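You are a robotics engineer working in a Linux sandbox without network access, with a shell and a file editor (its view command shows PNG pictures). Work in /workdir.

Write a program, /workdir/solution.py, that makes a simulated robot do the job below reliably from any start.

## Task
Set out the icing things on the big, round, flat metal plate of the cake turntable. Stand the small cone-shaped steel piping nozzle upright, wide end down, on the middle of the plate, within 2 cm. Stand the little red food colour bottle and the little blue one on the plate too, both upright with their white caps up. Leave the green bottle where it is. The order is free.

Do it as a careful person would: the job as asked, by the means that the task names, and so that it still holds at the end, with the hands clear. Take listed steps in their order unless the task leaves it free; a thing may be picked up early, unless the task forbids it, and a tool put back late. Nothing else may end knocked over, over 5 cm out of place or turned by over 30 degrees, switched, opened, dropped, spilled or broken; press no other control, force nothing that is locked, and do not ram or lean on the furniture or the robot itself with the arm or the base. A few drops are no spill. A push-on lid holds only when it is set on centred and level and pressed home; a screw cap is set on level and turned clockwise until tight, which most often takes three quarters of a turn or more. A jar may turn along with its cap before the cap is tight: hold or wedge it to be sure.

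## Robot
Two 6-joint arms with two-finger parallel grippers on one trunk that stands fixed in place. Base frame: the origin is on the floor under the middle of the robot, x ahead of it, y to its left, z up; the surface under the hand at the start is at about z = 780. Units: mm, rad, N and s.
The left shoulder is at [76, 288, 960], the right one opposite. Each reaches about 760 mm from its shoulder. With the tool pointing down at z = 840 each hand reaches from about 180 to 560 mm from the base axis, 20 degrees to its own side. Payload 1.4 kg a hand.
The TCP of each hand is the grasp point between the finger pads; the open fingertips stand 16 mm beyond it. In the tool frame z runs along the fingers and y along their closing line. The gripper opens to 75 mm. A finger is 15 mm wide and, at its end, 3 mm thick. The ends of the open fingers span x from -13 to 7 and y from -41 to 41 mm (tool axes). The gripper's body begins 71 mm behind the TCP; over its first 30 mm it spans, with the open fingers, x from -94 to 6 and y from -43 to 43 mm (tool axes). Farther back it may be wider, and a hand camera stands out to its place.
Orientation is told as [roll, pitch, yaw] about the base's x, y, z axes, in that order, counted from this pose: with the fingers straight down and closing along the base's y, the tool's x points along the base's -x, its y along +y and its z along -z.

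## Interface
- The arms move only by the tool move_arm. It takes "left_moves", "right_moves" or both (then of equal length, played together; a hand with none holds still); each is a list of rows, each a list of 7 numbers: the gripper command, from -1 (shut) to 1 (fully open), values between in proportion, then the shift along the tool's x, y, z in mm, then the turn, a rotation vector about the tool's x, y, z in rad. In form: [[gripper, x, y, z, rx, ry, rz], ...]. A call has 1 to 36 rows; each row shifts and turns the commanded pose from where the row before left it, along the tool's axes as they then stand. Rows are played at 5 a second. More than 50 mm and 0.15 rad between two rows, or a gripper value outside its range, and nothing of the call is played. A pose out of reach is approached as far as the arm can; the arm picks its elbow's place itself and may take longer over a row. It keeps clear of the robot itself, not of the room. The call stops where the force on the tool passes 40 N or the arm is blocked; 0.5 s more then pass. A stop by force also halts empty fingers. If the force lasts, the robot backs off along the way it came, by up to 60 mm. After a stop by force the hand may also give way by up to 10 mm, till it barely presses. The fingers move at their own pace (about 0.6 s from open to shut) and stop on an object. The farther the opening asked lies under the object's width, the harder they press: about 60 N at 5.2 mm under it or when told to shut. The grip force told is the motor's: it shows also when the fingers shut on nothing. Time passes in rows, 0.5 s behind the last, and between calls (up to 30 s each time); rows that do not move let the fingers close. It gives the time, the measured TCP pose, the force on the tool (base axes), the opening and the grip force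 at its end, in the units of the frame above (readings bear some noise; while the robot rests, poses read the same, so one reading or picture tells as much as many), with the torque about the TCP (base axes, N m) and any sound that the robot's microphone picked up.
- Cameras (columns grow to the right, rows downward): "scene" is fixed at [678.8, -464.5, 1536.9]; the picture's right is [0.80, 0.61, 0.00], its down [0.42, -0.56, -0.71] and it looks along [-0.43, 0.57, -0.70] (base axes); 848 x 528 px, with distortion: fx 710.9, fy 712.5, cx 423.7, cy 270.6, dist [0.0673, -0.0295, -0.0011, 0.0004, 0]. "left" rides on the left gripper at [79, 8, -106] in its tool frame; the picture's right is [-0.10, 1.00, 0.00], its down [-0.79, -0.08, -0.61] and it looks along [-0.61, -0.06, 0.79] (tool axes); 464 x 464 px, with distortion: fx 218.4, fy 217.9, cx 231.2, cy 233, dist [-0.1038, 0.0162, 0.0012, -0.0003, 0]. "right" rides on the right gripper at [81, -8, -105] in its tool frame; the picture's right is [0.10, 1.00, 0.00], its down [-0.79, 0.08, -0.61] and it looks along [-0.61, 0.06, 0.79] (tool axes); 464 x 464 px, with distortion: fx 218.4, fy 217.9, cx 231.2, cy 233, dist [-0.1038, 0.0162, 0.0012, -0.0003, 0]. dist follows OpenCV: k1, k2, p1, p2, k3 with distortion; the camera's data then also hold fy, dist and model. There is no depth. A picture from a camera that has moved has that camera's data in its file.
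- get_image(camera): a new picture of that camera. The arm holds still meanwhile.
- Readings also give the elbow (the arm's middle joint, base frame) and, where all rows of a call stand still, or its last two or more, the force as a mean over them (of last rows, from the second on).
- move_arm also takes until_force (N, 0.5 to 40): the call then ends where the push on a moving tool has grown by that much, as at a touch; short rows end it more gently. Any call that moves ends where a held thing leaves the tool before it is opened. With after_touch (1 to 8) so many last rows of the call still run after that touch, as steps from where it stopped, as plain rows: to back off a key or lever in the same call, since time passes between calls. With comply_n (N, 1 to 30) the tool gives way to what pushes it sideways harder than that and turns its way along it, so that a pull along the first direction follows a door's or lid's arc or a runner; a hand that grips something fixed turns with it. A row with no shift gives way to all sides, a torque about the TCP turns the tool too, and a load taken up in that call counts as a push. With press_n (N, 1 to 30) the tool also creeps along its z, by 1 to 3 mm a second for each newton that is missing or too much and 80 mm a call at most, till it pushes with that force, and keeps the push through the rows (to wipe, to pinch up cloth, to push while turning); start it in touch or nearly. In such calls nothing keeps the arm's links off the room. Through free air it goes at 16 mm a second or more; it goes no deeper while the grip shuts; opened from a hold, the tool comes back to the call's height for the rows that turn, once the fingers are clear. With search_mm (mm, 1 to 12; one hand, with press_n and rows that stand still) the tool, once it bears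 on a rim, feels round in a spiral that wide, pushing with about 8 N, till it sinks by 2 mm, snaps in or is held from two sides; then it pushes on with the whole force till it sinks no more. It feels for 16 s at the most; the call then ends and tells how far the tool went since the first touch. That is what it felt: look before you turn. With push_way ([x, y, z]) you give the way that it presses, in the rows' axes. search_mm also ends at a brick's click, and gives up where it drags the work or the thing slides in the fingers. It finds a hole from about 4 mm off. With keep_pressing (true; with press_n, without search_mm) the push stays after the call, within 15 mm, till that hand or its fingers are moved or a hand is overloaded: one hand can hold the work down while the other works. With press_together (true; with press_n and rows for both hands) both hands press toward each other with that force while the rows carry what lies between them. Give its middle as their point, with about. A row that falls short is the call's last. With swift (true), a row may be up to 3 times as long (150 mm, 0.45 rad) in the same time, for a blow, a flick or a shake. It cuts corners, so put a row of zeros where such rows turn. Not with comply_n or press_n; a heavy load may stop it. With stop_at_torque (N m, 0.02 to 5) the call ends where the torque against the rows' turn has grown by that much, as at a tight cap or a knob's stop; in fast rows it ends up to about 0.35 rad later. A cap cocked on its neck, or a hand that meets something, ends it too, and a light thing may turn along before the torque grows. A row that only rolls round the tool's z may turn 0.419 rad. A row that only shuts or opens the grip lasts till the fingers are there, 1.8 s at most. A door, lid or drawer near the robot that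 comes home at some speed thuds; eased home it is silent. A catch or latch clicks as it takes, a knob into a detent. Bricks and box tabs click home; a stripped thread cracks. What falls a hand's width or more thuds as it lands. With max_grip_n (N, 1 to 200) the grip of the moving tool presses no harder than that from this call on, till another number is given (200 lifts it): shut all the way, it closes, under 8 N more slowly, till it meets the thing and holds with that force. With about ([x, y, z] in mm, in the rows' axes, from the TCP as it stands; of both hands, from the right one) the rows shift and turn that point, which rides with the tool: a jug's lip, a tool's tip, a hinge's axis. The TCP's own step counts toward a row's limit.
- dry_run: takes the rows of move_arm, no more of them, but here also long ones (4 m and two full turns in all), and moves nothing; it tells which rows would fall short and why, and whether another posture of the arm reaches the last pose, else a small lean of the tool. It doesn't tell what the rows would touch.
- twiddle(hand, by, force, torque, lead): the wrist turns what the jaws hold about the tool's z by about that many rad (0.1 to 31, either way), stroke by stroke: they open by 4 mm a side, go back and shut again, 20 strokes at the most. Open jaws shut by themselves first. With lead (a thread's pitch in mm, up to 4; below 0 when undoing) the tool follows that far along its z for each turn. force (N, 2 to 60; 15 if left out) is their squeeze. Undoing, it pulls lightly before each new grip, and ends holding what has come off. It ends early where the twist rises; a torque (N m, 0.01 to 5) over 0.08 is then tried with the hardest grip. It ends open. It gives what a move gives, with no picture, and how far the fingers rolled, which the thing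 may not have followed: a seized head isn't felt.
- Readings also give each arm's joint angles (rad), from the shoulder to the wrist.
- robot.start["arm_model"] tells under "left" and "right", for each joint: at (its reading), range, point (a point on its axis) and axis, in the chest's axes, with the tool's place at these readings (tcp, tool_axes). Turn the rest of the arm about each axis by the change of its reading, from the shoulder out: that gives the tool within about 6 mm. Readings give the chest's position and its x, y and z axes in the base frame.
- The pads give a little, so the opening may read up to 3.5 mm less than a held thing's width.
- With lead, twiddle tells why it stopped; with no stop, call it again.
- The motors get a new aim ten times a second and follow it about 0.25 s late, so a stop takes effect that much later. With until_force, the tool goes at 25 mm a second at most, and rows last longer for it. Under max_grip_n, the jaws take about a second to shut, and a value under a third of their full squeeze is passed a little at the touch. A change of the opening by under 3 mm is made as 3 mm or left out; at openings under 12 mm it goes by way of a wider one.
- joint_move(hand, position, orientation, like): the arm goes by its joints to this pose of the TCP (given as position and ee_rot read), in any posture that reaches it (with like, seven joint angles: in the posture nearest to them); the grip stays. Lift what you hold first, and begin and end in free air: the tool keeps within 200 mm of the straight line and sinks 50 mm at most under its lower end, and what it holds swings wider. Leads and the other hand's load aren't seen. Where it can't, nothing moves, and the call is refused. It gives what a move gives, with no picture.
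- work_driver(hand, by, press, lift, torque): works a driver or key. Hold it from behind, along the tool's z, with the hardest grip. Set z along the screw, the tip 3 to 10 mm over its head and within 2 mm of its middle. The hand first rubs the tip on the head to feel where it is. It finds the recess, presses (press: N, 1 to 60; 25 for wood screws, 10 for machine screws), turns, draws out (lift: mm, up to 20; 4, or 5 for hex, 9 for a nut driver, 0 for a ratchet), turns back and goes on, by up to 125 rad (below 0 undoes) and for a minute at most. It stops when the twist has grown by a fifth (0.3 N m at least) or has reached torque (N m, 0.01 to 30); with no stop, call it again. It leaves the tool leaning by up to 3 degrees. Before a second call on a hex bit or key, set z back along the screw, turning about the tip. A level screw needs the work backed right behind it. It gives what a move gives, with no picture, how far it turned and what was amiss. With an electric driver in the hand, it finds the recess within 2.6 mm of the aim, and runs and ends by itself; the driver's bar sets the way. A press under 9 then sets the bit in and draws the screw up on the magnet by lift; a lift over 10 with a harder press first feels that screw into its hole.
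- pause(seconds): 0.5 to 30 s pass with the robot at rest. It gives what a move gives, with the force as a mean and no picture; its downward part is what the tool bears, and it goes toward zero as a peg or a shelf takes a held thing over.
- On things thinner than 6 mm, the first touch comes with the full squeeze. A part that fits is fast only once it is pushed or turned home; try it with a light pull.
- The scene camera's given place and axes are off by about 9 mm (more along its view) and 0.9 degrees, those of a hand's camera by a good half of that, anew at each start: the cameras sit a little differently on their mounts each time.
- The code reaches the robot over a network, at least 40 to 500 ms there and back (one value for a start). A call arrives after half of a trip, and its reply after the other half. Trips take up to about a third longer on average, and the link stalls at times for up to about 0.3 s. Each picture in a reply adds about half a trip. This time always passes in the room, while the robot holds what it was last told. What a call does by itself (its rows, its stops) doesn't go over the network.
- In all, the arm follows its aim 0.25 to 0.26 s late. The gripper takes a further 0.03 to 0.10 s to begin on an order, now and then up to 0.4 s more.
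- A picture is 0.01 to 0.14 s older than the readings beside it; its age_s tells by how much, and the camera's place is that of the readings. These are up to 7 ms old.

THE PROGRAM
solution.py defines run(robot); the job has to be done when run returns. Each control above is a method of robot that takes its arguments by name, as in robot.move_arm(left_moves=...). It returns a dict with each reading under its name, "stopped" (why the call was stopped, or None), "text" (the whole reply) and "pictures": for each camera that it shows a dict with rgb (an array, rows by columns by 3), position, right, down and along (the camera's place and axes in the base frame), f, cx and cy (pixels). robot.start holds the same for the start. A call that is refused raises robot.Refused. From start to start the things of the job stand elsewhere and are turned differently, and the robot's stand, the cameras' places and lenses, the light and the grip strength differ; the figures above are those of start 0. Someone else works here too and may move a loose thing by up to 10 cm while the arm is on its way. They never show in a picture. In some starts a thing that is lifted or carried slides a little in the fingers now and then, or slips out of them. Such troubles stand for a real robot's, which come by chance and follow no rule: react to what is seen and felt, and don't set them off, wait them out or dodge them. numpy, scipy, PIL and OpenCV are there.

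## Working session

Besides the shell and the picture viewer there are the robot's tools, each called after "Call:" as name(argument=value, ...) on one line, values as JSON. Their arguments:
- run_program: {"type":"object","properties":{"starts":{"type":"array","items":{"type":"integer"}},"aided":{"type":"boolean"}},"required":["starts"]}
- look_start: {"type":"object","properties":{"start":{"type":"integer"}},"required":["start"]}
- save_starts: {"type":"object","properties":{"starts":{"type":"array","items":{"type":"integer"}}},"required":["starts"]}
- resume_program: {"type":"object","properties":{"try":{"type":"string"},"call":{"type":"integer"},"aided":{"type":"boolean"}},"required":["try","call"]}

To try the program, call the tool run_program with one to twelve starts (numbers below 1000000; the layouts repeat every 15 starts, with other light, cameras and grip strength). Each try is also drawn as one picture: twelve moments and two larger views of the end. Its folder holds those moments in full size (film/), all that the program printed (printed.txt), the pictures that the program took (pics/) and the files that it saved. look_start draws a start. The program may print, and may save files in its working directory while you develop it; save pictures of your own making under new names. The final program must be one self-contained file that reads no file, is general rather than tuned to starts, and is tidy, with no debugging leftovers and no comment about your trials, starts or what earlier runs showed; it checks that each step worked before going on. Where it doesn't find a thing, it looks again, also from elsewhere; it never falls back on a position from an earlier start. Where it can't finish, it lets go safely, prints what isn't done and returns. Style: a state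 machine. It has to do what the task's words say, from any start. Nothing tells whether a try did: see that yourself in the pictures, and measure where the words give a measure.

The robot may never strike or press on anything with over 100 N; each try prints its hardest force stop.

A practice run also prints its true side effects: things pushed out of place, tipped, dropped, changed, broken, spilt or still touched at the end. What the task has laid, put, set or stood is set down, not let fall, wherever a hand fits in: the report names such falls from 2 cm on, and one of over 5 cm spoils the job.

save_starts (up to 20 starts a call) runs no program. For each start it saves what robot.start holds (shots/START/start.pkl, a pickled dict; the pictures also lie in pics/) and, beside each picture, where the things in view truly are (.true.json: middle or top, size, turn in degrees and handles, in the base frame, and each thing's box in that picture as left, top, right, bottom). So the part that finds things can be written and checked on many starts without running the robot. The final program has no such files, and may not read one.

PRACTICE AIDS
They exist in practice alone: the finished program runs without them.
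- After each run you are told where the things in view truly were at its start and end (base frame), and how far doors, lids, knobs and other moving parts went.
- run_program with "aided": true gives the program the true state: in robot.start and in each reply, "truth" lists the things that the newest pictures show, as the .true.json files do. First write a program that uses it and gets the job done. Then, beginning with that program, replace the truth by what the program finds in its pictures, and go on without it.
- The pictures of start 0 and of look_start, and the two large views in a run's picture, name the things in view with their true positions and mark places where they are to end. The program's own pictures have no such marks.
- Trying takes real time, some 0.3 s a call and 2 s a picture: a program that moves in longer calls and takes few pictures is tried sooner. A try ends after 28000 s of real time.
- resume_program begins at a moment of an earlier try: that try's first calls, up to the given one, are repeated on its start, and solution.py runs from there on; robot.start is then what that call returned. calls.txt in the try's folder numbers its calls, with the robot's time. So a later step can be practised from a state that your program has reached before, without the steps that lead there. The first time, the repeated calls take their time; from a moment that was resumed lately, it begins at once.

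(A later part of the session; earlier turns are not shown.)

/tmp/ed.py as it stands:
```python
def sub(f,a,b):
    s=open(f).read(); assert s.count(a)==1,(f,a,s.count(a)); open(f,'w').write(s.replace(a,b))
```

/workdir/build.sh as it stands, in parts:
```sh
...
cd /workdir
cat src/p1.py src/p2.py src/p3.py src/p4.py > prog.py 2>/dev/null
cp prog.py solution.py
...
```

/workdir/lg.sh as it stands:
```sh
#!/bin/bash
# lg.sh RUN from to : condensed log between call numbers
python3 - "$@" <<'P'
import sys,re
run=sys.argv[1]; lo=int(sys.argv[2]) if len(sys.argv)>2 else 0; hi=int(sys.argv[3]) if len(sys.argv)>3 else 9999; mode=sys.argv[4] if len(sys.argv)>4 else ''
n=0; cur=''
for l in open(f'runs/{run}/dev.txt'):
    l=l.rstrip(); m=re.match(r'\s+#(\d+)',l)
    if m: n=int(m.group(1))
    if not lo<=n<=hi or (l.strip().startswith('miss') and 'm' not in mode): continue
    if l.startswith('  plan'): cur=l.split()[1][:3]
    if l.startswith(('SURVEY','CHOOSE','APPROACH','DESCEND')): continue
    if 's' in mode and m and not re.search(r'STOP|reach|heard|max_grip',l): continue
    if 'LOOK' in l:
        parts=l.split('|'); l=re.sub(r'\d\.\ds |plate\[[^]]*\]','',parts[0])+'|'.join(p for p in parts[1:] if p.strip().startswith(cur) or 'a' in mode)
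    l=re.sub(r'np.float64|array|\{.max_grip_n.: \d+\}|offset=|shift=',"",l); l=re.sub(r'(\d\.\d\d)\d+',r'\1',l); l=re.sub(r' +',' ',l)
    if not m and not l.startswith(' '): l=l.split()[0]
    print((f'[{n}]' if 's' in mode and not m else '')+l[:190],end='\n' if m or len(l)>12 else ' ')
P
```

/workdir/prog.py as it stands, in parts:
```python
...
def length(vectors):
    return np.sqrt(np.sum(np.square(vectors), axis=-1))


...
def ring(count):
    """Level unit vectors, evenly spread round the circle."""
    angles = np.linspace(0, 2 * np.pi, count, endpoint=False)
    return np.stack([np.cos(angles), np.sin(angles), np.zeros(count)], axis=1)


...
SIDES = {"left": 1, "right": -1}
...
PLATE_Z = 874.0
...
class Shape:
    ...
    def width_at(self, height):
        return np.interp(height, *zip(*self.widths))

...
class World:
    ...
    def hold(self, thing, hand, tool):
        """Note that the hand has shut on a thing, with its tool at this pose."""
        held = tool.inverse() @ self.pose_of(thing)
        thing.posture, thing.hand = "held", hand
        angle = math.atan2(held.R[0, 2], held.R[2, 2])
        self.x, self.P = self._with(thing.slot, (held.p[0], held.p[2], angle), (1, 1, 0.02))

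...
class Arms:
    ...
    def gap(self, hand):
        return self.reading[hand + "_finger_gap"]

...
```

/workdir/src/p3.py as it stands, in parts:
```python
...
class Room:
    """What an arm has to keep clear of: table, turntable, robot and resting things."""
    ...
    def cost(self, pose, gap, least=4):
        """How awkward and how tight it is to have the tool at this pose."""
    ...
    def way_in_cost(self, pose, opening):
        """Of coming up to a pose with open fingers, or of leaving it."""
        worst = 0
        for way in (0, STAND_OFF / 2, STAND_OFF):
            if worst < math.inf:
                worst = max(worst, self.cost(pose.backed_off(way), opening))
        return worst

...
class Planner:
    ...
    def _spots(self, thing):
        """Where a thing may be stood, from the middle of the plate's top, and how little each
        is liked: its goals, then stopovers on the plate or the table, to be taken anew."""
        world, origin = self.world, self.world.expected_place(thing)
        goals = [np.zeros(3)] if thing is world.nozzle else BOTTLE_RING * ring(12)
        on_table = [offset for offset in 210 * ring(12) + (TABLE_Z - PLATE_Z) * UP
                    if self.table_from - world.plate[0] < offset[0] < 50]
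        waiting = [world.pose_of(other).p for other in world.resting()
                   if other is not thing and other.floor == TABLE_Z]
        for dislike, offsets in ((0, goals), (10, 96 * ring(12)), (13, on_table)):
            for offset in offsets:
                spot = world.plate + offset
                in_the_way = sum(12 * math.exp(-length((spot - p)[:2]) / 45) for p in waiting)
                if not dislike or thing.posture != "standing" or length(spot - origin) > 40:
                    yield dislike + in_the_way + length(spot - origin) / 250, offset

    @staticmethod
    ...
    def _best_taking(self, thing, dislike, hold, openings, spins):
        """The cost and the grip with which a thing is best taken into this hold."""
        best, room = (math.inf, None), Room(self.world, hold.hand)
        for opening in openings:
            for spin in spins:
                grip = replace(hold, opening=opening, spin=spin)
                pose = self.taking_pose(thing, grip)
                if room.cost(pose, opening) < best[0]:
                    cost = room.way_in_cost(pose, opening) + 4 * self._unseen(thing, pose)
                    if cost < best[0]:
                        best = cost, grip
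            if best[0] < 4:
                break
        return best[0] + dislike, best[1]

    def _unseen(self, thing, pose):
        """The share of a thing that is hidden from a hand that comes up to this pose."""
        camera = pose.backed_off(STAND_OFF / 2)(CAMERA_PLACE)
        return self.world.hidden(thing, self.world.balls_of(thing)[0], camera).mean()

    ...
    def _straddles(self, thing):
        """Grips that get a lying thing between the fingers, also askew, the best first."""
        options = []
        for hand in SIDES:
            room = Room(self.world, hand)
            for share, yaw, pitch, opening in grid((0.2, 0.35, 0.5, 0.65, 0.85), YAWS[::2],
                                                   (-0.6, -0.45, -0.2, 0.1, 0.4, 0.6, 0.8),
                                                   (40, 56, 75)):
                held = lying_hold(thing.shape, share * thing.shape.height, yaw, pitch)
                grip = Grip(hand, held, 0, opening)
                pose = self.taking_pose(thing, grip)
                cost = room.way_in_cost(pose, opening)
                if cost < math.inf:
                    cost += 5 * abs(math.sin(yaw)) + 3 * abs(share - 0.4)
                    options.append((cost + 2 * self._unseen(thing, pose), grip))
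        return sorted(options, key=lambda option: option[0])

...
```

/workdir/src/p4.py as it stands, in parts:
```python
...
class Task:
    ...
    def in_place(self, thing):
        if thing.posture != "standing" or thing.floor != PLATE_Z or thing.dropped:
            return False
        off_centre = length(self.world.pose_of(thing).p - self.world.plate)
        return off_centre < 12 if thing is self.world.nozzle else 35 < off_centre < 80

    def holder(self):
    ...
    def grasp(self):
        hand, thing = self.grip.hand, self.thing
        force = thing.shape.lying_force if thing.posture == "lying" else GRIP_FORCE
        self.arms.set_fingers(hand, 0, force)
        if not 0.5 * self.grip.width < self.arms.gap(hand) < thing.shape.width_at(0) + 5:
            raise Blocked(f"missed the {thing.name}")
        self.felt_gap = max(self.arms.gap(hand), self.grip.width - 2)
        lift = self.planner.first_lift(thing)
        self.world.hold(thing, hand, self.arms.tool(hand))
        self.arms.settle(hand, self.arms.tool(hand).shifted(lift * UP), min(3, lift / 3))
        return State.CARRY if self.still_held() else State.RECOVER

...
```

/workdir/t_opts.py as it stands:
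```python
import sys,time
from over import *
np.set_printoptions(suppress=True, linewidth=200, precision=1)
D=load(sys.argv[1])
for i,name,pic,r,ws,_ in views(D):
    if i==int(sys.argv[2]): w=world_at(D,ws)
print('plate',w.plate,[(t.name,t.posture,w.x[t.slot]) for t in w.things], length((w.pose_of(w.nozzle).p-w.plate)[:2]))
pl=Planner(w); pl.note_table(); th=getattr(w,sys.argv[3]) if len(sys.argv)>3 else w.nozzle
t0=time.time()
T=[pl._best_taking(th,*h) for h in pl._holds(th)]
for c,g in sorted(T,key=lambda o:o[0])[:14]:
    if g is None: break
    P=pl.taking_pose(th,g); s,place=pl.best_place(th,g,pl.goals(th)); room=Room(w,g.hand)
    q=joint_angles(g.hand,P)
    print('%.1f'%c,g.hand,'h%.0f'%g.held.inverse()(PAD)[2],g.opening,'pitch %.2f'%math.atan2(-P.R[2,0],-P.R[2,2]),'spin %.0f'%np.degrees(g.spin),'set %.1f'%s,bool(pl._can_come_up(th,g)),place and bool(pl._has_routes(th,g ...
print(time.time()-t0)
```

Call:
run_program(starts=[46,51,39,44,59,45,57,47], aided=true)

```text
start 46: the program ran to its end; ended at 146 s after 79 calls; force stops 0; side effects: none; picture: runs/020_start46/film.png
truly, at the start (base frame, mm): piping nozzle middle [410.0, 34.0, 801.0], turned -93.0 degrees; cake turntable plate top top [520.0, -4.0, 874.0], turned 90.0 degrees; food colour bottle middle [428.0, -283.0, 817.0], turned -106.0 degrees; food colour bottle middle [640.0, -187.0, 817.0], turned -83.0 degrees; cake turntable plate middle [520.0, -4.0, 868.0], turned to -0.0 degrees (shut 0.0, open 360.0); dumpling wrapper press middle [545.0, 450.0, 808.0], turned -90.0 degrees; cake turntable middle [520.0, -4.0, 820.0], turned -90.0 degrees; dumpling wrapper press lever middle [691.0, 450.0, 948.0], turned to 100.0 degrees (shut 0.0, open 100.0)
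truly, at the end (base frame, mm): piping nozzle middle [524.0, 0.0, 895.0], turned 37.0 degrees; cake turntable plate top top [520.0, -4.0, 874.0], turned 94.0 degrees; food colour bottle middle [464.0, -40.0, 911.0], turned -66.0 degrees; food colour bottle middle [558.0, -58.0, 911.0], turned -47.0 degrees; oil dish middle [420.0, -510.0, 798.0], turned 90.0 degrees; dumpling wrapper press middle [545.0, 450.0, 808.0], turned -90.0 degrees; small baking tin middle [640.0, -510.0, 787.0], turned 90.0 degrees; dumpling wrapper press lever middle [691.0, 450.0, 948.0], turned to 100.0 degrees (shut 0.0, open 100.0)
truly, parts that move: cake turntable plate turns from 0 (shut) to 360 (open) degrees: -0 at the start, -0 to 3.8 on the way, 3.8 at the end; dumpling wrapper press lever turns from 0 (shut) to 100 (open) degrees: 100 at the start, 100 to 100 on the way, 100 at the end
states 35 pics 24 real 557 []

start 51: the program ran to its end; ended at 139 s after 77 calls; force stops 0; side effects: none; picture: runs/020_start51/film.png
truly, at the start (base frame, mm): piping nozzle middle [353.0, 221.0, 801.0], turned 12.0 degrees; cake turntable plate top top [480.0, 150.0, 874.0], turned 90.0 degrees; food colour bottle middle [365.0, 39.0, 817.0], turned -63.0 degrees; food colour bottle middle [656.0, 80.0, 817.0], turned -2.0 degrees; oil dish middle [420.0, -410.0, 798.0], turned 90.0 degrees; cake turntable plate middle [480.0, 150.0, 868.0], turned to -0.0 degrees (shut 0.0, open 360.0); small baking tin middle [640.0, -410.0, 787.0], turned 90.0 degrees; cake turntable middle [480.0, 150.0, 820.0], turned -90.0 degrees; food colour bottle middle [660.0, -90.0, 817.0], turned 90.0 degrees; pastry brush middle [800.0, -250.0, 785.0], turned 90.0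 degrees
truly, at the end (base frame, mm): piping nozzle middle [480.0, 147.0, 895.0], turned -30.0 degrees; cake turntable plate top top [480.0, 150.0, 874.0], turned 94.0 degrees; food colour bottle middle [426.0, 122.0, 911.0], turned -53.0 degrees; food colour bottle middle [513.0, 95.0, 911.0], turned -13.0 degrees; oil dish middle [420.0, -410.0, 798.0], turned 90.0 degrees; cake turntable plate middle [480.0, 150.0, 868.0], turned to 4.0 degrees (shut 0.0, open 360.0); dumpling wrapper press middle [545.0, 550.0, 808.0], turned -90.0 degrees; cake turntable middle [480.0, 150.0, 820.0], turned -90.0 degrees; small baking tin middle [640.0, -410.0, 787.0], turned 90.0 degrees; dumpling wrapper press lever middle [691.0, 550.0, 948.0], turned to 100.0 degrees (shut 0.0, open 100.0)
truly, parts that move: cake turntable plate turns from 0 (shut) to 360 (open) degrees: -0 at the start, -0 to 4 on the way, 4 at the end; table drawer eight slides from 0 (shut) to 270 (open) mm: 0 at the start, 0 to 0 on the way, 0 at the end; table drawer nine slides from 0 (shut) to 270 (open) mm: 0 at the start, 0 to 0 on the way, 0 at the end; dumpling wrapper press lever turns from 0 (shut) to 100 (open) degrees: 100 at the start, 100 to 100 on the way, 100 at the end; butane stove cartridge lever slides from 0 (shut) to 52 (open) mm: 0 at the start, 0 to 0 on the way, 0 at the end
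states 34 pics 20 real 541 []

start 39: the program ran to its end; ended at 179 s after 86 calls; force stops 0; side effects: none; picture: runs/020_start39/film.png
truly, at the start (base frame, mm): piping nozzle middle [367.0, 219.0, 801.0], turned 114.0 degrees; cake turntable plate top top [488.0, 150.0, 874.0], turned 90.0 degrees; food colour bottle middle [357.0, -109.0, 817.0], turned -117.0 degrees; food colour bottle middle [453.0, -46.0, 817.0], turned -151.0 degrees; oil dish middle [420.0, -410.0, 798.0], turned 90.0 degrees; cake turntable plate middle [488.0, 150.0, 868.0], turned to -0.0 degrees (shut 0.0, open 360.0); small baking tin middle [640.0, -410.0, 787.0], turned 90.0 degrees; cake turntable middle [488.0, 150.0, 820.0], turned -90.0 degrees; food colour bottle middle [668.0, -90.0, 817.0], turned 90.0 degrees; pastry brush middle [800.0, -250.0, 785.0], turned 90.0 degrees
truly, at the end (base frame, mm): piping nozzle middle [489.0, 151.0, 895.0], turned 2.0 degrees; cake turntable plate top top [488.0, 150.0, 874.0], turned 93.0 degrees; food colour bottle middle [425.0, 146.0, 911.0], turned -73.0 degrees; food colour bottle middle [491.0, 85.0, 911.0], turned -146.0 degrees; oil dish middle [420.0, -410.0, 798.0], turned 90.0 degrees; cake turntable plate middle [488.0, 150.0, 868.0], turned to 2.5 degrees (shut 0.0, open 360.0); dumpling wrapper press middle [545.0, 550.0, 808.0], turned -90.0 degrees; cake turntable middle [488.0, 150.0, 820.0], turned -90.0 degrees; small baking tin middle [640.0, -410.0, 787.0], turned 90.0 degrees; dumpling wrapper press lever middle [691.0, 550.0, 948.0], turned to 100.0 degrees (shut 0.0, open 100.0)
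truly, parts that move: cake turntable plate turns from 0 (shut) to 360 (open) degrees: -0 at the start, -0.3 to 2.5 on the way, 2.5 at the end; dumpling wrapper press lever turns from 0 (shut) to 100 (open) degrees: 100 at the start, 100 to 100 on the way, 100 at the end
states 39 pics 28 real 743 []

start 44: the program ran to its end; ended at 480 s after 306 calls; force stops 0; side effects: none; picture: runs/020_start44/film.png
truly, at the start (base frame, mm): piping nozzle middle [303.0, 110.0, 801.0], turned 61.0 degrees; cake turntable plate top top [438.0, 100.0, 874.0], turned 90.0 degrees; food colour bottle middle [287.0, 4.0, 817.0], turned 89.0 degrees; food colour bottle middle [537.0, -91.0, 817.0], turned 146.0 degrees; oil dish middle [370.0, -460.0, 798.0], turned 90.0 degrees; cake turntable plate middle [438.0, 100.0, 868.0], turned to -0.0 degrees (shut 0.0, open 360.0); small baking tin middle [590.0, -460.0, 787.0], turned 90.0 degrees; food colour bottle middle [618.0, -140.0, 817.0], turned 90.0 degrees; cake turntable middle [438.0, 100.0, 820.0], turned -90.0 degrees; pastry brush middle [750.0, -300.0, 785.0], turned 90.0 degrees; chocolate sauce bottle middle [738.0, -50.0, 859.0], turned 90.0 degrees; lid middle [738.0, -50.0, 950.0], turned 90.0 degrees
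truly, at the end (base frame, mm): piping nozzle middle [341.0, 94.0, 895.0], turned 27.0 degrees; cake turntable plate top top [438.0, 100.0, 874.0], turned 97.0 degrees; food colour bottle middle [446.0, 135.0, 911.0], turned -37.0 degrees; food colour bottle middle [445.0, 36.0, 911.0], turned 165.0 degrees; oil dish middle [370.0, -460.0, 798.0], turned 90.0 degrees; dumpling wrapper press middle [495.0, 500.0, 808.0], turned -90.0 degrees; cake turntable plate middle [438.0, 100.0, 868.0], turned to 6.7 degrees (shut 0.0, open 360.0); dumpling wrapper press lever middle [641.0, 500.0, 948.0], turned to 100.0 degrees (shut 0.0, open 100.0); small baking tin middle [590.0, -460.0, 787.0], turned 90.0 degrees; cake turntable middle [438.0, 100.0, 820.0], turned -90.0 degrees
truly, parts that move: cake turntable plate turns from 0 (shut) to 360 (open) degrees: -0 at the start, -0 to 6.8 on the way, 6.7 at the end; dumpling wrapper press lever turns from 0 (shut) to 100 (open) degrees: 100 at the start, 100 to 100 on the way, 100 at the end
GRASP: missed the piping nozzle
not done: the piping nozzle hasn't been stood in its place
states 129 pics 81 real 1814 ['pip standing', 'pip standing', 'pip standing', 'pip standing', 'pip standing', 'pip standing', 'pip standing', 'pip standing', 'pip standing', 'pip standing', 'pip standing']

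start 59: the program ran to its end; ended at 160 s after 84 calls; force stops 0; side effects: none; picture: runs/020_start59/film.png
truly, at the start (base frame, mm): piping nozzle middle [303.0, 110.0, 801.0], turned 61.0 degrees; cake turntable plate top top [438.0, 100.0, 874.0], turned 90.0 degrees; food colour bottle middle [287.0, 4.0, 817.0], turned 89.0 degrees; food colour bottle middle [537.0, -91.0, 817.0], turned 146.0 degrees; oil dish middle [370.0, -460.0, 798.0], turned 90.0 degrees; cake turntable plate middle [438.0, 100.0, 868.0], turned to -0.0 degrees (shut 0.0, open 360.0); small baking tin middle [590.0, -460.0, 787.0], turned 90.0 degrees; food colour bottle middle [618.0, -140.0, 817.0], turned 90.0 degrees; cake turntable middle [438.0, 100.0, 820.0], turned -90.0 degrees; pastry brush middle [750.0, -300.0, 785.0], turned 90.0 degrees; chocolate sauce bottle middle [738.0, -50.0, 859.0], turned 90.0 degrees; lid middle [738.0, -50.0, 950.0], turned 90.0 degrees
truly, at the end (base frame, mm): piping nozzle middle [438.0, 99.0, 895.0], turned 49.0 degrees; cake turntable plate top top [438.0, 100.0, 874.0], turned 90.0 degrees; food colour bottle middle [405.0, 160.0, 911.0], turned -180.0 degrees; food colour bottle middle [408.0, 47.0, 911.0], turned 164.0 degrees; oil dish middle [370.0, -460.0, 798.0], turned 90.0 degrees; dumpling wrapper press middle [495.0, 500.0, 808.0], turned -90.0 degrees; cake turntable plate middle [438.0, 100.0, 868.0], turned to 0.4 degrees (shut 0.0, open 360.0); dumpling wrapper press lever middle [641.0, 500.0, 948.0], turned to 100.0 degrees (shut 0.0, open 100.0); small baking tin middle [590.0, -460.0, 787.0], turned 90.0 degrees; cake turntable middle [438.0, 100.0, 820.0], turned -90.0 degrees
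truly, parts that move: cake turntable plate turns from 0 (shut) to 360 (open) degrees: -0 at the start, -0.1 to 0.4 on the way, 0.4 at the end; dumpling wrapper press lever turns from 0 (shut) to 100 (open) degrees: 100 at the start, 100 to 100 on the way, 100 at the end
GRASP: missed the piping nozzle
states 41 pics 27 real 655 []

start 45: the program ran to its end; ended at 164 s after 84 calls; force stops 0; side effects: none; picture: runs/020_start45/film.png
truly, at the start (base frame, mm): piping nozzle middle [332.0, 170.0, 801.0], turned -122.0 degrees; cake turntable plate top top [488.0, 100.0, 874.0], turned 90.0 degrees; food colour bottle middle [334.0, -56.0, 817.0], turned 160.0 degrees; food colour bottle middle [571.0, -23.0, 817.0], turned 172.0 degrees; oil dish middle [420.0, -460.0, 798.0], turned 90.0 degrees; cake turntable plate middle [488.0, 100.0, 868.0], turned to -0.0 degrees (shut 0.0, open 360.0); small baking tin middle [640.0, -460.0, 787.0], turned 90.0 degrees; food colour bottle middle [668.0, -140.0, 817.0], turned 90.0 degrees; cake turntable middle [488.0, 100.0, 820.0], turned -90.0 degrees; pastry brush middle [800.0, -300.0, 785.0], turned 90.0 degrees
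truly, at the end (base frame, mm): piping nozzle middle [492.0, 97.0, 895.0], turned -87.0 degrees; cake turntable plate top top [488.0, 100.0, 874.0], turned 91.0 degrees; food colour bottle middle [421.0, 102.0, 911.0], turned -179.0 degrees; food colour bottle middle [451.0, 47.0, 911.0], turned -171.0 degrees; oil dish middle [420.0, -460.0, 798.0], turned 90.0 degrees; dumpling wrapper press middle [545.0, 500.0, 808.0], turned -90.0 degrees; cake turntable plate middle [488.0, 100.0, 868.0], turned to 1.0 degrees (shut 0.0, open 360.0); cake turntable middle [488.0, 100.0, 820.0], turned -90.0 degrees; small baking tin middle [640.0, -460.0, 787.0], turned 90.0 degrees
truly, parts that move: cake turntable plate turns from 0 (shut) to 360 (open) degrees: -0 at the start, -0 to 2.5 on the way, 1 at the end; dumpling wrapper press lever turns from 0 (shut) to 100 (open) degrees: 100 at the start, 100 to 100 on the way, 100 at the end; table drawer eight slides from 0 (shut) to 270 (open) mm: 0 at the start, 0 to 0 on the way, 0 at the end; table drawer seven slides from 0 (shut) to 270 (open) mm: 0 at the start, 0 to 0 on the way, 0 at the end
states 40 pics 25 real 610 []

start 57: the program ran to its end; ended at 125 s after 71 calls; force stops 0; side effects: none; picture: runs/020_start57/film.png
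truly, at the start (base frame, mm): piping nozzle middle [333.0, 158.0, 801.0], turned 36.0 degrees; cake turntable plate top top [483.0, 150.0, 874.0], turned 90.0 degrees; food colour bottle middle [387.0, -31.0, 817.0], turned -146.0 degrees; food colour bottle middle [464.0, -58.0, 817.0], turned -63.0 degrees; oil dish middle [420.0, -410.0, 798.0], turned 90.0 degrees; cake turntable plate middle [483.0, 150.0, 868.0], turned to -0.0 degrees (shut 0.0, open 360.0); small baking tin middle [640.0, -410.0, 787.0], turned 90.0 degrees; cake turntable middle [483.0, 150.0, 820.0], turned -90.0 degrees; food colour bottle middle [663.0, -90.0, 817.0], turned 90.0 degrees
truly, at the end (base frame, mm): piping nozzle middle [482.0, 150.0, 895.0], turned 66.0 degrees; cake turntable plate top top [483.0, 150.0, 874.0], turned 95.0 degrees; food colour bottle middle [417.0, 147.0, 911.0], turned -131.0 degrees; food colour bottle middle [486.0, 86.0, 911.0], turned -57.0 degrees; oil dish middle [420.0, -410.0, 798.0], turned 90.0 degrees; cake turntable plate middle [483.0, 150.0, 868.0], turned to 5.0 degrees (shut 0.0, open 360.0); dumpling wrapper press middle [545.0, 550.0, 808.0], turned -90.0 degrees; cake turntable middle [483.0, 150.0, 820.0], turned -90.0 degrees; small baking tin middle [640.0, -410.0, 787.0], turned 90.0 degrees; dumpling wrapper press lever middle [691.0, 550.0, 948.0], turned to 100.0 degrees (shut 0.0, open 100.0)
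truly, parts that move: cake turntable plate turns from 0 (shut) to 360 (open) degrees: -0 at the start, -0 to 5 on the way, 5 at the end; dumpling wrapper press lever turns from 0 (shut) to 100 (open) degrees: 100 at the start, 100 to 100 on the way, 100 at the end
states 33 pics 20 real 581 []

start 47: the program ran to its end; ended at 157 s after 80 calls; force stops 0; side effects: none; picture: runs/020_start47/film.png
truly, at the start (base frame, mm): piping nozzle middle [292.0, 110.0, 801.0], turned -44.0 degrees; cake turntable plate top top [470.0, 53.0, 874.0], turned 90.0 degrees; food colour bottle middle [356.0, -90.0, 817.0], turned 143.0 degrees; food colour bottle middle [420.0, -188.0, 817.0], turned -165.0 degrees; cake turntable plate middle [470.0, 53.0, 868.0], turned to -0.0 degrees (shut 0.0, open 360.0); cake turntable middle [470.0, 53.0, 820.0], turned -90.0 degrees; oil dish middle [370.0, -460.0, 798.0], turned 90.0 degrees
truly, at the end (base frame, mm): piping nozzle middle [477.0, 49.0, 895.0], turned -39.0 degrees; cake turntable plate top top [470.0, 53.0, 874.0], turned 84.0 degrees; food colour bottle middle [414.0, 27.0, 911.0], turned 128.0 degrees; food colour bottle middle [443.0, 109.0, 911.0], turned -152.0 degrees; oil dish middle [370.0, -460.0, 798.0], turned 90.0 degrees; dumpling wrapper press middle [495.0, 500.0, 808.0], turned -90.0 degrees; dumpling wrapper press lever middle [641.0, 500.0, 948.0], turned to 100.0 degrees (shut 0.0, open 100.0); small baking tin middle [590.0, -460.0, 787.0], turned 90.0 degrees; cake turntable plate middle [470.0, 53.0, 868.0], turned to -5.7 degrees (shut 0.0, open 360.0); cake turntable middle [470.0, 53.0, 820.0], turned -90.0 degrees
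truly, parts that move: cake turntable plate turns from 0 (shut) to 360 (open) degrees: -0 at the start, -5.7 to -0 on the way, -5.7 at the end; dumpling wrapper press lever turns from 0 (shut) to 100 (open) degrees: 100 at the start, 100 to 100 on the way, 100 at the end
states 36 pics 22 real 666 []
```

```bash
cd /workdir; ./lg.sh 020_start44 0 62; grep plan runs/020_start44/dev.txt | cut -c1-170; cat /tmp/mc1.txt | cut -c1-220 | grep -E "FAIL|RELAY"; wc -l /tmp/mc1.txt
```

```text
 #0 LOOK scene [0.87, 0.8, 0.61] err[-3. 4.5] red-0 None | blu-0 None | gre+1 st [ 618.7 -137.9 0. ] err[0.7 2.1 0. ] tilt0 | pip+1 st [299.7 114.8 0. ] err[-3.3 4.8 0.2] tilt0
 #0 LOOK left [0.97, 0.89, 0.61, 0.62] err[-3.6 2.2] red+1 st [281.9 5.9 0. ] err[-5.1 1.9 0. ] tilt0 | blu-0 None | pip+2 st [299.1 112.8 0. ] err[-3.9 2.8 0.2] tilt0
 #0 LOOK right [0.95, 0.88] err[-3.6 2.2] blu+1 st [528.2 -83.7 0. ] err[-8.8 7.3 0. ] tilt0
 #1 t5 r rows11 g1.00 pos[ 283.5 -403.3 1010.1] F[ 0.7 1.8 -0.1] gap75.0 gf0.1
 #2 t8 l rows12 g1.00 pos[265.5 15.6 913.3] F[ 1.8 -0.4 2.1] gap75.0 gf0.0
 #3 LOOK left [0.96, 0.94, 0.76, 0.72] err[-2.2 0.8] red+2 st [283.6 4.2 0. ] err[-3.4 0.2 0. ] tilt0 | pip+3 st [300.2 110.9 0. ] err[-2.8 0.9 0.2] tilt0
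 #4 t11 l rows10 g1.00 pos[464.4 -22.2 949.6] F[-10.7 6.2 -3.6] gap75.0 gf0.1
 #5 LOOK left [0.95, 0.82, 0.84, 0.85] err[-3.9 2.2] blu+2 st [536.1 -90. 0. ] err[-0.9 1. 0. ] tilt0 | gre+2 st [ 619. -139.6 0. ] err[1. 0.4 0. ] tilt0
 plan piping nozzle standing right h16 op50 pitch -0.20 spin 174 -> Place(([-96., 0., 0.]), yaw=(5.23))
 #6 t21 l rows25 g1.00 pos[ 291.1 403.5 1015.1] F[4. 1.2 3.6] gap75.0 gf0.0
 #7 t28 r rows31 g1.00 pos[278.1 122.6 918.1] F[ -2.9 -11.3 -2.2] gap75.0 gf0.1
 #8 LOOK right [0.86, 0.88, 0.64] err[-4.5 1.8] pip-3 st [297.9 111.5 0. ]
 #9 t30 r rows5 g1.00 pos[175.6 126.6 916.1] F[ 0.6 5.2 -0.5] gap75.0 gf0.0
 #10 LOOK right [0.81, 0.82, 0.74, 0.69] err[-4.1 2.1] pip+4 st [298.1 111.4 0. ] err[-4.9 1.4 0.2] tilt0
 #11 t33 r rows11 g0.33 pos[288.3 124. 855.3] F[-1.2 -1.1 2. ] gap50.0 gf0.0
 #12 LOOK right [0.91, 0.77] err[-4.2 2. ] pip-4 st [298.1 111.5 0. ]
 #13 LOOK scene [0.95, 0.67, 0.79] err[-4.1 2.2] pip-4 st [298.1 111.5 0. ]
 #14 LOOK left [0.84] err[-3.6 1.3] pip-4 st [298.6 110.7 0. ]
ALIGN  #15 t36 r rows4 g0.33 pos[294.3 121.4 827.5] F[-1.5 -2.7 1.2] gap50.0 gf0.0
 #16 t38 r rows3 g0.33 pos[298.7 121.3 808.1] F[-1.1 -0.8 2. ] gap50.0 gf0.1
 #17 t38 r rows1 g0.33 pos[297.2 121.8 808.5] F[-1.9 -6.4 -0.1] gap50.0 gf0.0
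 #18 LOOK right [] err[-3.6 1.3] pip-4 st [298.6 110.7 0. ]
GRASP  #19 t42 r rows2 g-1.00 pos[297.6 121.5 808.6] F[-0.6 -1.2 -0.8] gap0.0 gf29.8
 PRINT GRASP: missed the piping nozzle
RECOVER  #20 t44 r rows2 g0.33 pos[298.1 121.2 808.4] F[-0.9 -1.7 0. ] gap49.6 gf0.1
 #21 t45 r rows6 g0.33 pos[287.5 121.6 851.3] F[ 1.7 1.6 -2.6] gap49.6 gf0.0
 #22 LOOK right [0.93, 0.78] err[-3.5 1.5] pip-0 st [298.7 110.9 0. ]
 #23 LOOK scene [0.95, 0.69, 0.78] err[-3.5 1.6] pip-0 st [298.6 110.9 0. ]
 #24 t55 r rows32 g0.33 pos[231. 45.8 939.5] F[3.1 6.7 1.1] gap49.6 gf0.0
 #25 LOOK right [0.82, 0.84, 0.83] err[-3.6 2.1] pip-0 None
 #26 t58 r rows5 g0.33 pos[310.9 68.2 979.9] F[-4.4 -4.6 -2.2] gap49.6 gf0.0
 #27 LOOK right [0.89, 0.83, 0.83, 0.6] err[-4.1 1.6] pip+1 st [317.9 15.3 0. ] err[-4.1 0.3 0.2] tilt0
 #28 t61 r rows5 g0.33 pos[305.3 0.9 902.6] F[2.2 2.8 1.5] gap49.6 gf0.2
 #29 LOOK right [0.89, 0.64, 0.89, 0.54] err[-4.3 1.3] pip+2 st [317.4 15.5 0. ] err[-4.6 0.5 0.2] tilt0
 plan piping nozzle standing left h27 op46 pitch -0.40 spin 204 -> Place(([0., 0., 0.]), yaw=(1.25))
 #30 t70 r rows22 g0.33 pos[ 287.7 -402.9 1012.5] F[ 2.7 -0.7 2.4] gap49.6 gf0.1
 #31 t76 l rows27 g1.00 pos[301.7 -7.7 920.1] F[-0.3 6.5 0.5] gap75.0 gf0.1
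 #32 LOOK left [0.97, 0.77, 0.83, 0.6] err[-4.7 1.4] pip+3 st [317.1 15.4 0. ] err[-4.9 0.4 0.2] tilt0
 #33 t79 l rows6 g0.23 pos[298.2 -8.1 856. ] F[-0.1 0.1 1.1] gap46.0 gf0.1
 #34 LOOK left [0.98, 0.54, 0.72] err[-4.6 1.3] pip+4 st [317.1 15.2 0. ] err[-4.9 0.2 0.2] tilt0
ALIGN  #35 t80 l rows3 g0.23 pos[309.2 -4.6 836.7] F[-1.1 -1.5 1.9] gap46.0 gf0.1
 #36 t81 l rows3 g0.23 pos[316.3 -1.8 817.5] F[-1.2 2.3 1.9] gap46.0 gf0.1
 #37 t82 l rows1 g0.23 pos[316. -4.1 817.8] F[ 0.3 1. -1.8] gap46.0 gf0.1
 #38 t83 l rows1 g0.23 pos[316.3 -4.3 817.3] F[ 0.5 -0.1 1.2] gap46.0 gf0.0
 #39 LOOK left [0.96, 0.79, 0.89] err[-4.5 1.1] pip+5 st [317.1 15. 0. ] err[-4.9 -0. 0.2] tilt0
GRASP  #40 t85 l rows2 g-1.00 pos[316.9 -3.9 817.5] F[ 0.6 -0.2 -0.2] gap22.6 gf18.3
 #41 t86 l rows2 g-1.00 pos[316.7 -3. 829.2] F[-0.5 0.3 -2.7] gap22.6 gf17.7 T[322. 15. 801.] 0
CARRY  #42 t94 l rows36 g-1.00 pos[343.7 69.2 948.1] F[-5.4 3. -2.5] gap22.6 gf17.9 T[322. 15. 801.] 0
 #43 t99 l rows22 g-1.00 pos[436.2 92.4 958.3] F[ 5.3 -1. 0.4] gap22.6 gf17.7 T[322. 15. 801.] 0
 #44 t100 l rows4 g-1.00 pos[435.6 92.2 930.6] F[ 0.6 -0.6 0.5] gap22.6 gf18.1 T[322. 15. 801.] 0
SET_DOWN  #45 LOOK left [0.94, 0.64, 0.85] err[-5.2 1.6] pip-5 he [-13.2 30.6 157. ]
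 #46 t102 l rows3 g-1.00 pos[434.8 96.3 912.8] F[2.8 0. 2.1] gap22.6 gf17.9 T[322. 15. 801.] 0
 #47 t103 l rows4 g-1.00 pos[435.4 96.5 905.1] F[ 1.3 -1.3 3.5] gap22.6 gf17.9 T[322. 15. 801.] 0
 #48 t104 l rows2 g-1.00 pos[435.6 96.3 904.8] F[1.3 0.1 5.6] gap22.6 gf18.6 T[322. 15. 801.] 0
 #49 t105 l rows1 g-1.00 pos[435.1 95.7 905.9] F[-0.2 0.1 0.3] gap22.6 gf17.5 T[322. 15. 801.] 0
RELEASE  #50 t106 l rows2 g0.23 pos[435.3 96.1 905.8] F[-1.1 0.2 0.8] gap45.6 gf0.0
 #51 t108 l rows6 g0.23 pos[440.6 114. 945.3] F[-2.5 -0.4 -2.8] gap45.6 gf0.0
 #52 LOOK left [0.92, 0.41, 0.81] err[-5.4 1.6] pip-0 st [433.4 101. 0. ]
 #53 t115 l rows23 g0.23 pos[389. 119.4 984.7] F[ 5.9 -2.8 3.3] gap45.6 gf0.0
 #54 LOOK left [0.82, 0.88, 0.89, 0.8] err[-5.5 1.9] pip+1 st [316.2 15.2 0. ] err[-5.8 0.2 0.2] tilt0
 #55 t120 l rows12 g0.23 pos[294.9 -5.1 902. ] F[-1.3 4. -0.6] gap45.6 gf0.0
 #56 LOOK left [0.93, 0.84, 0.87, 0.64] err[-5.5 1.7] pip+2 st [316.4 15.2 0. ] err[-5.6 0.2 0.2] tilt0
 #57 t124 l rows17 g0.23 pos[ 420.9 171.5 1004. ] F[ 1.4 -2.3 -1.3] gap45.6 gf0.1
 #58 LOOK left [0.88, 0.77, 0.77] err[-5.3 1.5] pip-2 st [316.5 15. 0. ]
 plan piping nozzle standing left h16 op50 pitch -0.40 spin 228 -> Place(([-83.1, -48. , 0. ]), yaw=(3.97))
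 #59 t134 l rows21 g0.23 pos[306.1 -14.1 933.7] F[-1.3 6.2 -1. ] gap45.6 gf0.1
 #60 LOOK left [0.97, 0.87, 0.66] err[-5.1 1.5] pip+3 st [316.5 15. 0. ] err[-5.5 0. 0.2] tilt0
 #61 t137 l rows7 g0.33 pos[303.3 -13.8 844.4] F[0. 0.1 2.1] gap49.6 gf0.0
 #62 LOOK left [0.98, 0.68] err[-5.1 1.5] pip+4 st [316.5 14.9 0. ] err[-5.5 -0.1 0.2] tilt0
ALIGN   plan piping nozzle standing right h16 op50 pitch -0.20 spin 174 -> Place(offset=array([-96.,   0.,   0.]), yaw=np.float64(5.235987755982989))
  plan piping nozzle standing left h27 op46 pitch -0.40 spin 204 -> Place(offset=array([0., 0., 0.]), yaw=np.float64(1.2566370614359172))
  plan piping nozzle standing left h16 op50 pitch -0.40 spin 228 -> Place(offset=array([-83.1, -48. ,   0. ]), yaw=np.float64(3.979350694547071))
  plan piping nozzle standing left h16 op50 pitch 0.10 spin 324 -> Place(offset=array([-96.,   0.,   0.]), yaw=np.float64(5.445427266222309))
  plan piping nozzle standing left h16 op50 pitch 0.10 spin 318 -> Place(offset=array([-83.1, -48. ,   0. ]), yaw=np.float64(5.654866776461628))
  plan piping nozzle standing left h16 op50 pitch 0.10 spin 318 -> Place(offset=array([-96.,   0.,   0.]), yaw=np.float64(5.445427266222309))
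  plan blue bottle standing right h28 op56 pitch 0.60 spin 30 -> Place(offset=array([ -0., -68.,   0.]), yaw=np.float64(0.8377580409572781))
  plan piping nozzle standing left h16 op50 pitch 0.10 spin 318 -> Place(offset=array([-83.1,  48. ,   0. ]), yaw=np.float64(5.026548245743669))
  plan piping nozzle standing left h16 op50 pitch 0.10 spin 288 -> Place(offset=array([-96.,   0.,   0.]), yaw=np.float64(5.654866776461628))
  plan piping nozzle standing left h16 op50 pitch 0.10 spin 324 -> Place(offset=array([-83.1,  48. ,   0. ]), yaw=np.float64(5.026548245743669))
  plan piping nozzle standing left h16 op50 pitch 0.10 spin 288 -> Place(offset=array([-96.,   0.,   0.]), yaw=np.float64(5.654866776461628))
  plan piping nozzle standing left h16 op50 pitch 0.10 spin 324 -> Place(offset=array([-83.1,  48. ,   0. ]), yaw=np.float64(5.026548245743669))
  plan piping nozzle standing left h16 op50 pitch 0.10 spin 288 -> Place(offset=array([-96.,   0.,   0.]), yaw=np.float64(5.654866776461628))
6 blue [669. 131.] r187 [484. 159.] FAIL pip l h16 op50 p-0.6 clr13 u0.0 @0 | red r h28 op56 p0.8 clr15 u0.0 @-150
6 blue [666. 144.] r178 [488. 141.] FAIL pip l h16 op50 p0.8 clr12 u0.0 @0 | red r h28 op56 p0.8 clr15 u0.0 @-150
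6 blue [664.  93.] r176 [495. 143.] FAIL pip l h16 op50 p0.8 clr12 u0.0 @0 | red r h28 op56 p0.8 clr15 u0.0 @-150
11 blue [ 797. -157.] r349 [556.  95.] FAIL pip l h16 op50 p0.5 clr14 u0.0 @0 | red l h28 op56 p0.5 clr15 u0.0 @180
0 blue [639.  50.] r152 [497. 105.] FAIL pip l h16 op50 p0.8 clr13 u0.0 @0 | red l h28 op56 p0.3 clr15 u0.0 @180
120 /tmp/mc1.txt
```

```bash
cd /workdir; python3 - <<'E'
import glob,re,collections
D=collections.defaultdict(list)
for f in sorted(glob.glob('runs/0[12]*/dev.txt')):
    plan=None; g=False
    for l in open(f):
        if l.startswith('  plan'): m=re.search(r'plan (\w+) \w+ (\w+)? ?(?:left|right) h(-?\d+).*pitch (\S+)',l); plan=m and (m.group(1)[0]=='p',m.group(2),m.group(3),float(m.group(4)))
        if l.startswith('GRASP'): g=True; continue
        if g and plan:
            m=re.search(r'gap(\S+)',l)
            if m: D[plan[:3]].append(float(m.group(1))); g=False
for k,v in sorted(D.items(),key=str): print(k,len(v),sorted(v) if len(v)<14 else (sorted(v)[:7],sorted(v)[-5:]))
E
```

```text
(False, 'lying', '39') 2 [24.6, 24.9]
(False, 'standing', '28') 44 ([24.6, 24.7, 24.7, 24.8, 24.8, 24.8, 24.8], [25.1, 25.1, 25.2, 25.2, 25.2])
(False, 'standing', '61') 4 [13.8, 13.8, 14.3, 24.8]
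(False, None, '28') 4 [24.8, 24.9, 25.1, 25.1]
(False, None, '38') 2 [24.6, 24.6]
(True, 'lying', '23') 3 [0.0, 0.0, 14.3]
(True, 'standing', '16') 37 ([0.0, 0.0, 0.0, 17.2, 17.3, 18.5, 18.5], [20.3, 20.5, 21.8, 22.2, 22.3])
(True, 'standing', '27') 1 [22.6]
(True, None, '27') 5 [14.1, 14.5, 16.1, 16.1, 16.3]
```

```bash
cd /workdir; grep -l "h61" runs/0[12]*/dev.txt | while read f; do echo $f; grep -A40 "plan.*h61" $f | grep -B4 -A2 GRASP | cut -c1-150 | grep -v miss; done; grep -A45 "plan blue" runs/020_start51/dev.txt | grep -v miss| cut -c1-250 | head -50
```

```text
runs/018_start36/dev.txt
  #69 t124 r rows2 g0.17  pos[655.5  80.9 840.1] F[0.4 0.1 2.4] gap44.0 gf0.0    
  #70 LOOK right 0.1s [0.85, 0.76] plate[476.4 159.8] err[-3.6  9.8] | blu+10 st [654.6  92.4   0. ] err[-1.4 12.4  0. ] tilt0
GRASP blue bottle
  #71 t127 r rows2 g-1.00 {'max_grip_n': 20} pos[651.6  79.3 822.1] F[-3.7 -2.5  0.4] gap24.8 gf16.2    
RECOVER blue bottle
  #72 t129 r rows2 g0.17 {'max_grip_n': 20} pos[651.7  78.4 822.1] F[0.6 0.4 0.4] gap43.9 gf0.1    
--
  #85 t149 r rows1 g0.17  pos[654.7  81.7 841.7] F[ 4.3  2.8 -1.7] gap43.9 gf0.1    
  #86 LOOK right 0.1s [0.69, 0.86] plate[476.5 160. ] err[-3.5 10. ] | blu+5 st [651.3  94.7   0. ] err[-1.7 12.7  0. ] tilt0
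GRASP blue bottle
  #87 t152 r rows2 g-1.00 {'max_grip_n': 20} pos[653.4  81.7 841.8] F[5.4 2.3 0.3] gap14.3 gf17.8    
  #88 t153 r rows2 g-1.00  pos[652.4  81.  851.1] F[-5.2 -2.1 -1.8] gap14.3 gf17.2    T[651.  81. 827.] 1
runs/019_start41/dev.txt
  #61 t97 r rows1 g0.17  pos[ 751.6 -106.7  852. ] F[ 2.7  0.3 -1.2] gap43.9 gf0.0    
  #62 t97 r rows1 g0.17  pos[ 750.6 -106.2  851.8] F[-3.6 -0.6 -0.7] gap43.9 gf0.0    
  #63 LOOK right 0.1s [0.87, 0.84] plate[562.7  94.9] err[-7.3  4.9] | blu+11 st [ 752.  -101.4    0. ] err[-5.   4.6  0. ] tilt0 | gre+13 st [ 745.4 
GRASP blue bottle
  #64 t100 r rows2 g-1.00 {'max_grip_n': 20} pos[ 750.7 -105.5  851.9] F[-6.4 -2.5  0.3] gap13.8 gf18.5    
  #65 t101 r rows2 g-1.00  pos[ 749.2 -106.5  860.5] F[ 2.9  2.3 -3.3] gap13.8 gf19.1    T[ 755. -106.  824.] 2
runs/020_start51/dev.txt
  #60 t110 r rows3 g0.17  pos[655.   81.7 842.5] F[2.9 2.1 2.2] gap43.9 gf0.0    
  #61 t111 r rows1 g0.17  pos[654.   81.9 840.1] F[ 6.6  3.5 -0.9] gap43.9 gf0.2    
  #62 LOOK right 0.1s [0.79] plate[475.7 155.8] err[-4.3  5.8] | blu+10 st [655.3  89.4   0. ] err[-0.7  9.4  0. ] tilt0
GRASP blue bottle
  #63 t114 r rows2 g-1.00 {'max_grip_n': 20} pos[654.8  82.7 843.7] F[-2.6 -0.7  0.5] gap13.8 gf17.0    
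  #64 t116 r rows2 g-1.00  pos[653.8  80.8 855.5] F[ 9.2  5.1 -2.7] gap13.8 gf16.8    T[652.  80. 828.] 1
  plan blue bottle standing right h61 op44 pitch 1.10 spin 60 -> Place(offset=array([ 34. , -58.9,   0. ]), yaw=np.float64(0.8377580409572781))
APPROACH blue bottle
  #55 t103 r rows16 g0.49  pos[635.7  43.4 915.2] F[-11.4  -5.6  -1. ] gap55.9 gf0.0    
  #56 LOOK right 0.1s [0.8, 0.82, 0.63] plate[475.5 155.6] err[-4.5  5.6] | blu+8 st [655.   89.6   0. ] err[-1.   9.6  0. ] tilt0 | pip+7 st [476.2 151.9   0. ] err[-3.8  4.9  0.2] tilt0
DESCEND blue bottle
  #57 t106 r rows7 g0.17  pos[635.8  46.5 855.9] F[-0.3 -0.8  2.1] gap43.9 gf0.0    
  #58 LOOK right 0.5s [0.72, 0.72] plate[475.4 155.4] err[-4.6  5.4] | blu+9 st [655.   88.9   0. ] err[-1.   8.9  0. ] tilt0
ALIGN blue bottle
  #59 t108 r rows4 g0.17  pos[644.   67.6 845.7] F[-7.5 -3.9  1. ] gap43.9 gf0.1    
  #60 t110 r rows3 g0.17  pos[655.   81.7 842.5] F[2.9 2.1 2.2] gap43.9 gf0.0    
  #61 t111 r rows1 g0.17  pos[654.   81.9 840.1] F[ 6.6  3.5 -0.9] gap43.9 gf0.2    
  #62 LOOK right 0.1s [0.79] plate[475.7 155.8] err[-4.3  5.8] | blu+10 st [655.3  89.4   0. ] err[-0.7  9.4  0. ] tilt0
GRASP blue bottle
  #63 t114 r rows2 g-1.00 {'max_grip_n': 20} pos[654.8  82.7 843.7] F[-2.6 -0.7  0.5] gap13.8 gf17.0    
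  #64 t116 r rows2 g-1.00  pos[653.8  80.8 855.5] F[ 9.2  5.1 -2.7] gap13.8 gf16.8    T[652.  80. 828.] 1
CARRY blue bottle
  #65 t120 r rows17 g-1.00  pos[511.8  90.9 973. ] F[ 0.6 -1.4 -0.5] gap13.8 gf17.3    T[512.  93. 945.] 1
  #66 t121 r rows2 g-1.00  pos[511.7  92.  958.3] F[-0.4 -0.9  2.2] gap13.7 gf17.2    T[513.  94. 931.] 1
SET_DOWN blue bottle
  #67 LOOK right 0.1s [0.74, 0.78, 0.84, 0.78] plate[475.7 156.1] err[-4.3  6.1] | red+3 st [421.3 129.7   0. ] err[-2.7  4.7  0. ] tilt0 | blu+11 he [  54.8   36.3 -116.2] err[-1.9  7.  -0.3] tilt1 | pip+8 st [476.4 152.5   0. ] err[-3.6  5.5  0.2] 
  #68 t123 r rows2 g-1.00  pos[509.2  88.  946.9] F[ 3.   2.6 -0.9] gap13.7 gf17.1    T[508.  92. 919.] 1
  #69 t124 r rows4 g-1.00  pos[511.5  89.6 937.5] F[-1.   0.6  2.6] gap13.7 gf17.2    T[511.  93. 911.] 1
  #70 t126 r rows2 g-1.00  pos[512.8  89.9 937.1] F[-4.8 -3.9  1.5] gap13.7 gf17.5    T[512.  94. 911.] 2
  #71 t127 r rows1 g-1.00  pos[511.9  91.5 937.6] F[-6.7 -5.8 -0.4] gap13.7 gf17.3    T[513.  94. 911.] 2
RELEASE blue bottle
  #72 t128 r rows2 g0.17 {'max_grip_n': 20} pos[512.6  91.4 938.8] F[-1.1 -0.8  0.6] gap43.7 gf0.0    
  #73 t130 r rows6 g0.17  pos[485.2  61.  959.4] F[ 4.   3.5 -0.7] gap43.7 gf0.1    
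  #74 LOOK right 0.1s [0.77, 0.79, 0.68, 0.68] plate[475.6 155.9] err[-4.4  5.9] | red+4 st [421.4 129.3   0. ] err[-4.6  7.3  0. ] tilt0 | blu+2 st [510.2 101.4   0. ] err[-2.8  6.4  0. ] tilt0 | pip+9 st [476.5 152.4   0. ] err[-3.5  5.4  0.2] tilt
SURVEY blue bottle
CHOOSE blue bottle
CHECK blue bottle
  #75 t133 r rows7 g0.17  pos[394.3  51.6 987.6] F[ 3.8  4.7 -0.5] gap43.7 gf0.0    
  #76 LOOK right 0.1s [0.85, 0.79, 0.79, 0.89] plate[475.5 155.8] err[-4.5  5.8] | red+2 st [421.3 128.8   0. ] err[-4.7  6.8  0. ] tilt0 | blu+2 st [509.7 101.    0. ] err[-3.3  6.   0. ] tilt0 | pip+2 st [476.5 152.5   0. ] err[-3.5  5.5  0.2] tilt
SURVEY blue bottle
```

```bash
cd /workdir; cat > /tmp/e2.py <<'E'
import sys; sys.path.insert(0,'/tmp')
from ed import sub
p3,p4='src/p3.py','src/p4.py'
sub(p4,'''        if not 0.5 * self.grip.width < self.arms.gap(hand) < thing.shape.width_at(0) + 5:
''','''        if not 0.5 * self.grip.width < self.arms.gap(hand) < self.grip.width + 5:
''')
sub(p4,'''        return off_centre < 12 if thing is self.world.nozzle else 35 < off_centre < 80
''','''        if thing is self.world.nozzle:
            return off_centre < 12
        return off_centre < 106 and (off_centre > 55 or self.in_place(self.world.nozzle))
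''')
sub(p3,'''        best, room = (math.inf, None), Room(self.world, hold.hand)
        for opening in openings:
''','''        best, room = (math.inf, None), Room(self.world, hold.hand)
        emptied = Room(self.world, hold.hand, without=thing)
        for opening in openings:
''')
sub(p3,'''                    cost = room.way_in_cost(pose, opening) + 4 * self._unseen(thing, pose)
                    if cost < best[0]:
''','''                    cost = (max(room.way_in_cost(pose, opening), emptied.cost(pose, grip.width))
                            + 4 * self._unseen(thing, pose))
                    if cost < best[0]:
''')
sub(p3,'''        for dislike, offsets in ((0, goals), (10, 96 * ring(12)), (13, on_table)):
            for offset in offsets:
''','''        kinds = [(0, goals), (10, 96 * ring(12)), (13, on_table)]
        stopped_over = thing.posture == "standing" and thing.floor == PLATE_Z
        for dislike, offsets in kinds[:1] if stopped_over else kinds:
            for offset in offsets:
''')
sub(p3,'''                if not dislike or thing.posture != "standing" or length(spot - origin) > 40:
                    yield dislike + in_the_way + length(spot - origin) / 250, offset
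''','''                if not dislike or thing.posture != "standing" or length(spot - origin) > 40:
                    yield dislike + in_the_way + length(spot - origin) / 250, offset
''')
sub(p3,'''        for hand in SIDES:
            room = Room(self.world, hand)
            for share, yaw''','''        for hand in SIDES:
            room, emptied = Room(self.world, hand), Room(self.world, hand, without=thing)
            for share, yaw''')
sub(p3,'''                cost = room.way_in_cost(pose, opening)
                if cost < math.inf:
''','''                cost = room.way_in_cost(pose, opening)
                if cost < math.inf and emptied.cost(pose, 15) < math.inf:
''')
E
python3 /tmp/e2.py; ./build.sh; python3 t_opts.py 020_start44 29; python3 over.py 020_start44 29,34,39,45 1.5 2 50,50,414,414
```

```text
plate [433.7 101.3 874. ] [('red bottle', 'standing', array([281.8,   4.3,   0. ])), ('blue bottle', 'standing', array([534.1, -90.8,   0. ])), ('green bottle', 'standing', array([ 616.1, -140.5,    0. ])), ('piping nozzle', 'standing', array([317.4,  15.5,   0. ]))] 144.51297044778346
3.6055703163146973
```

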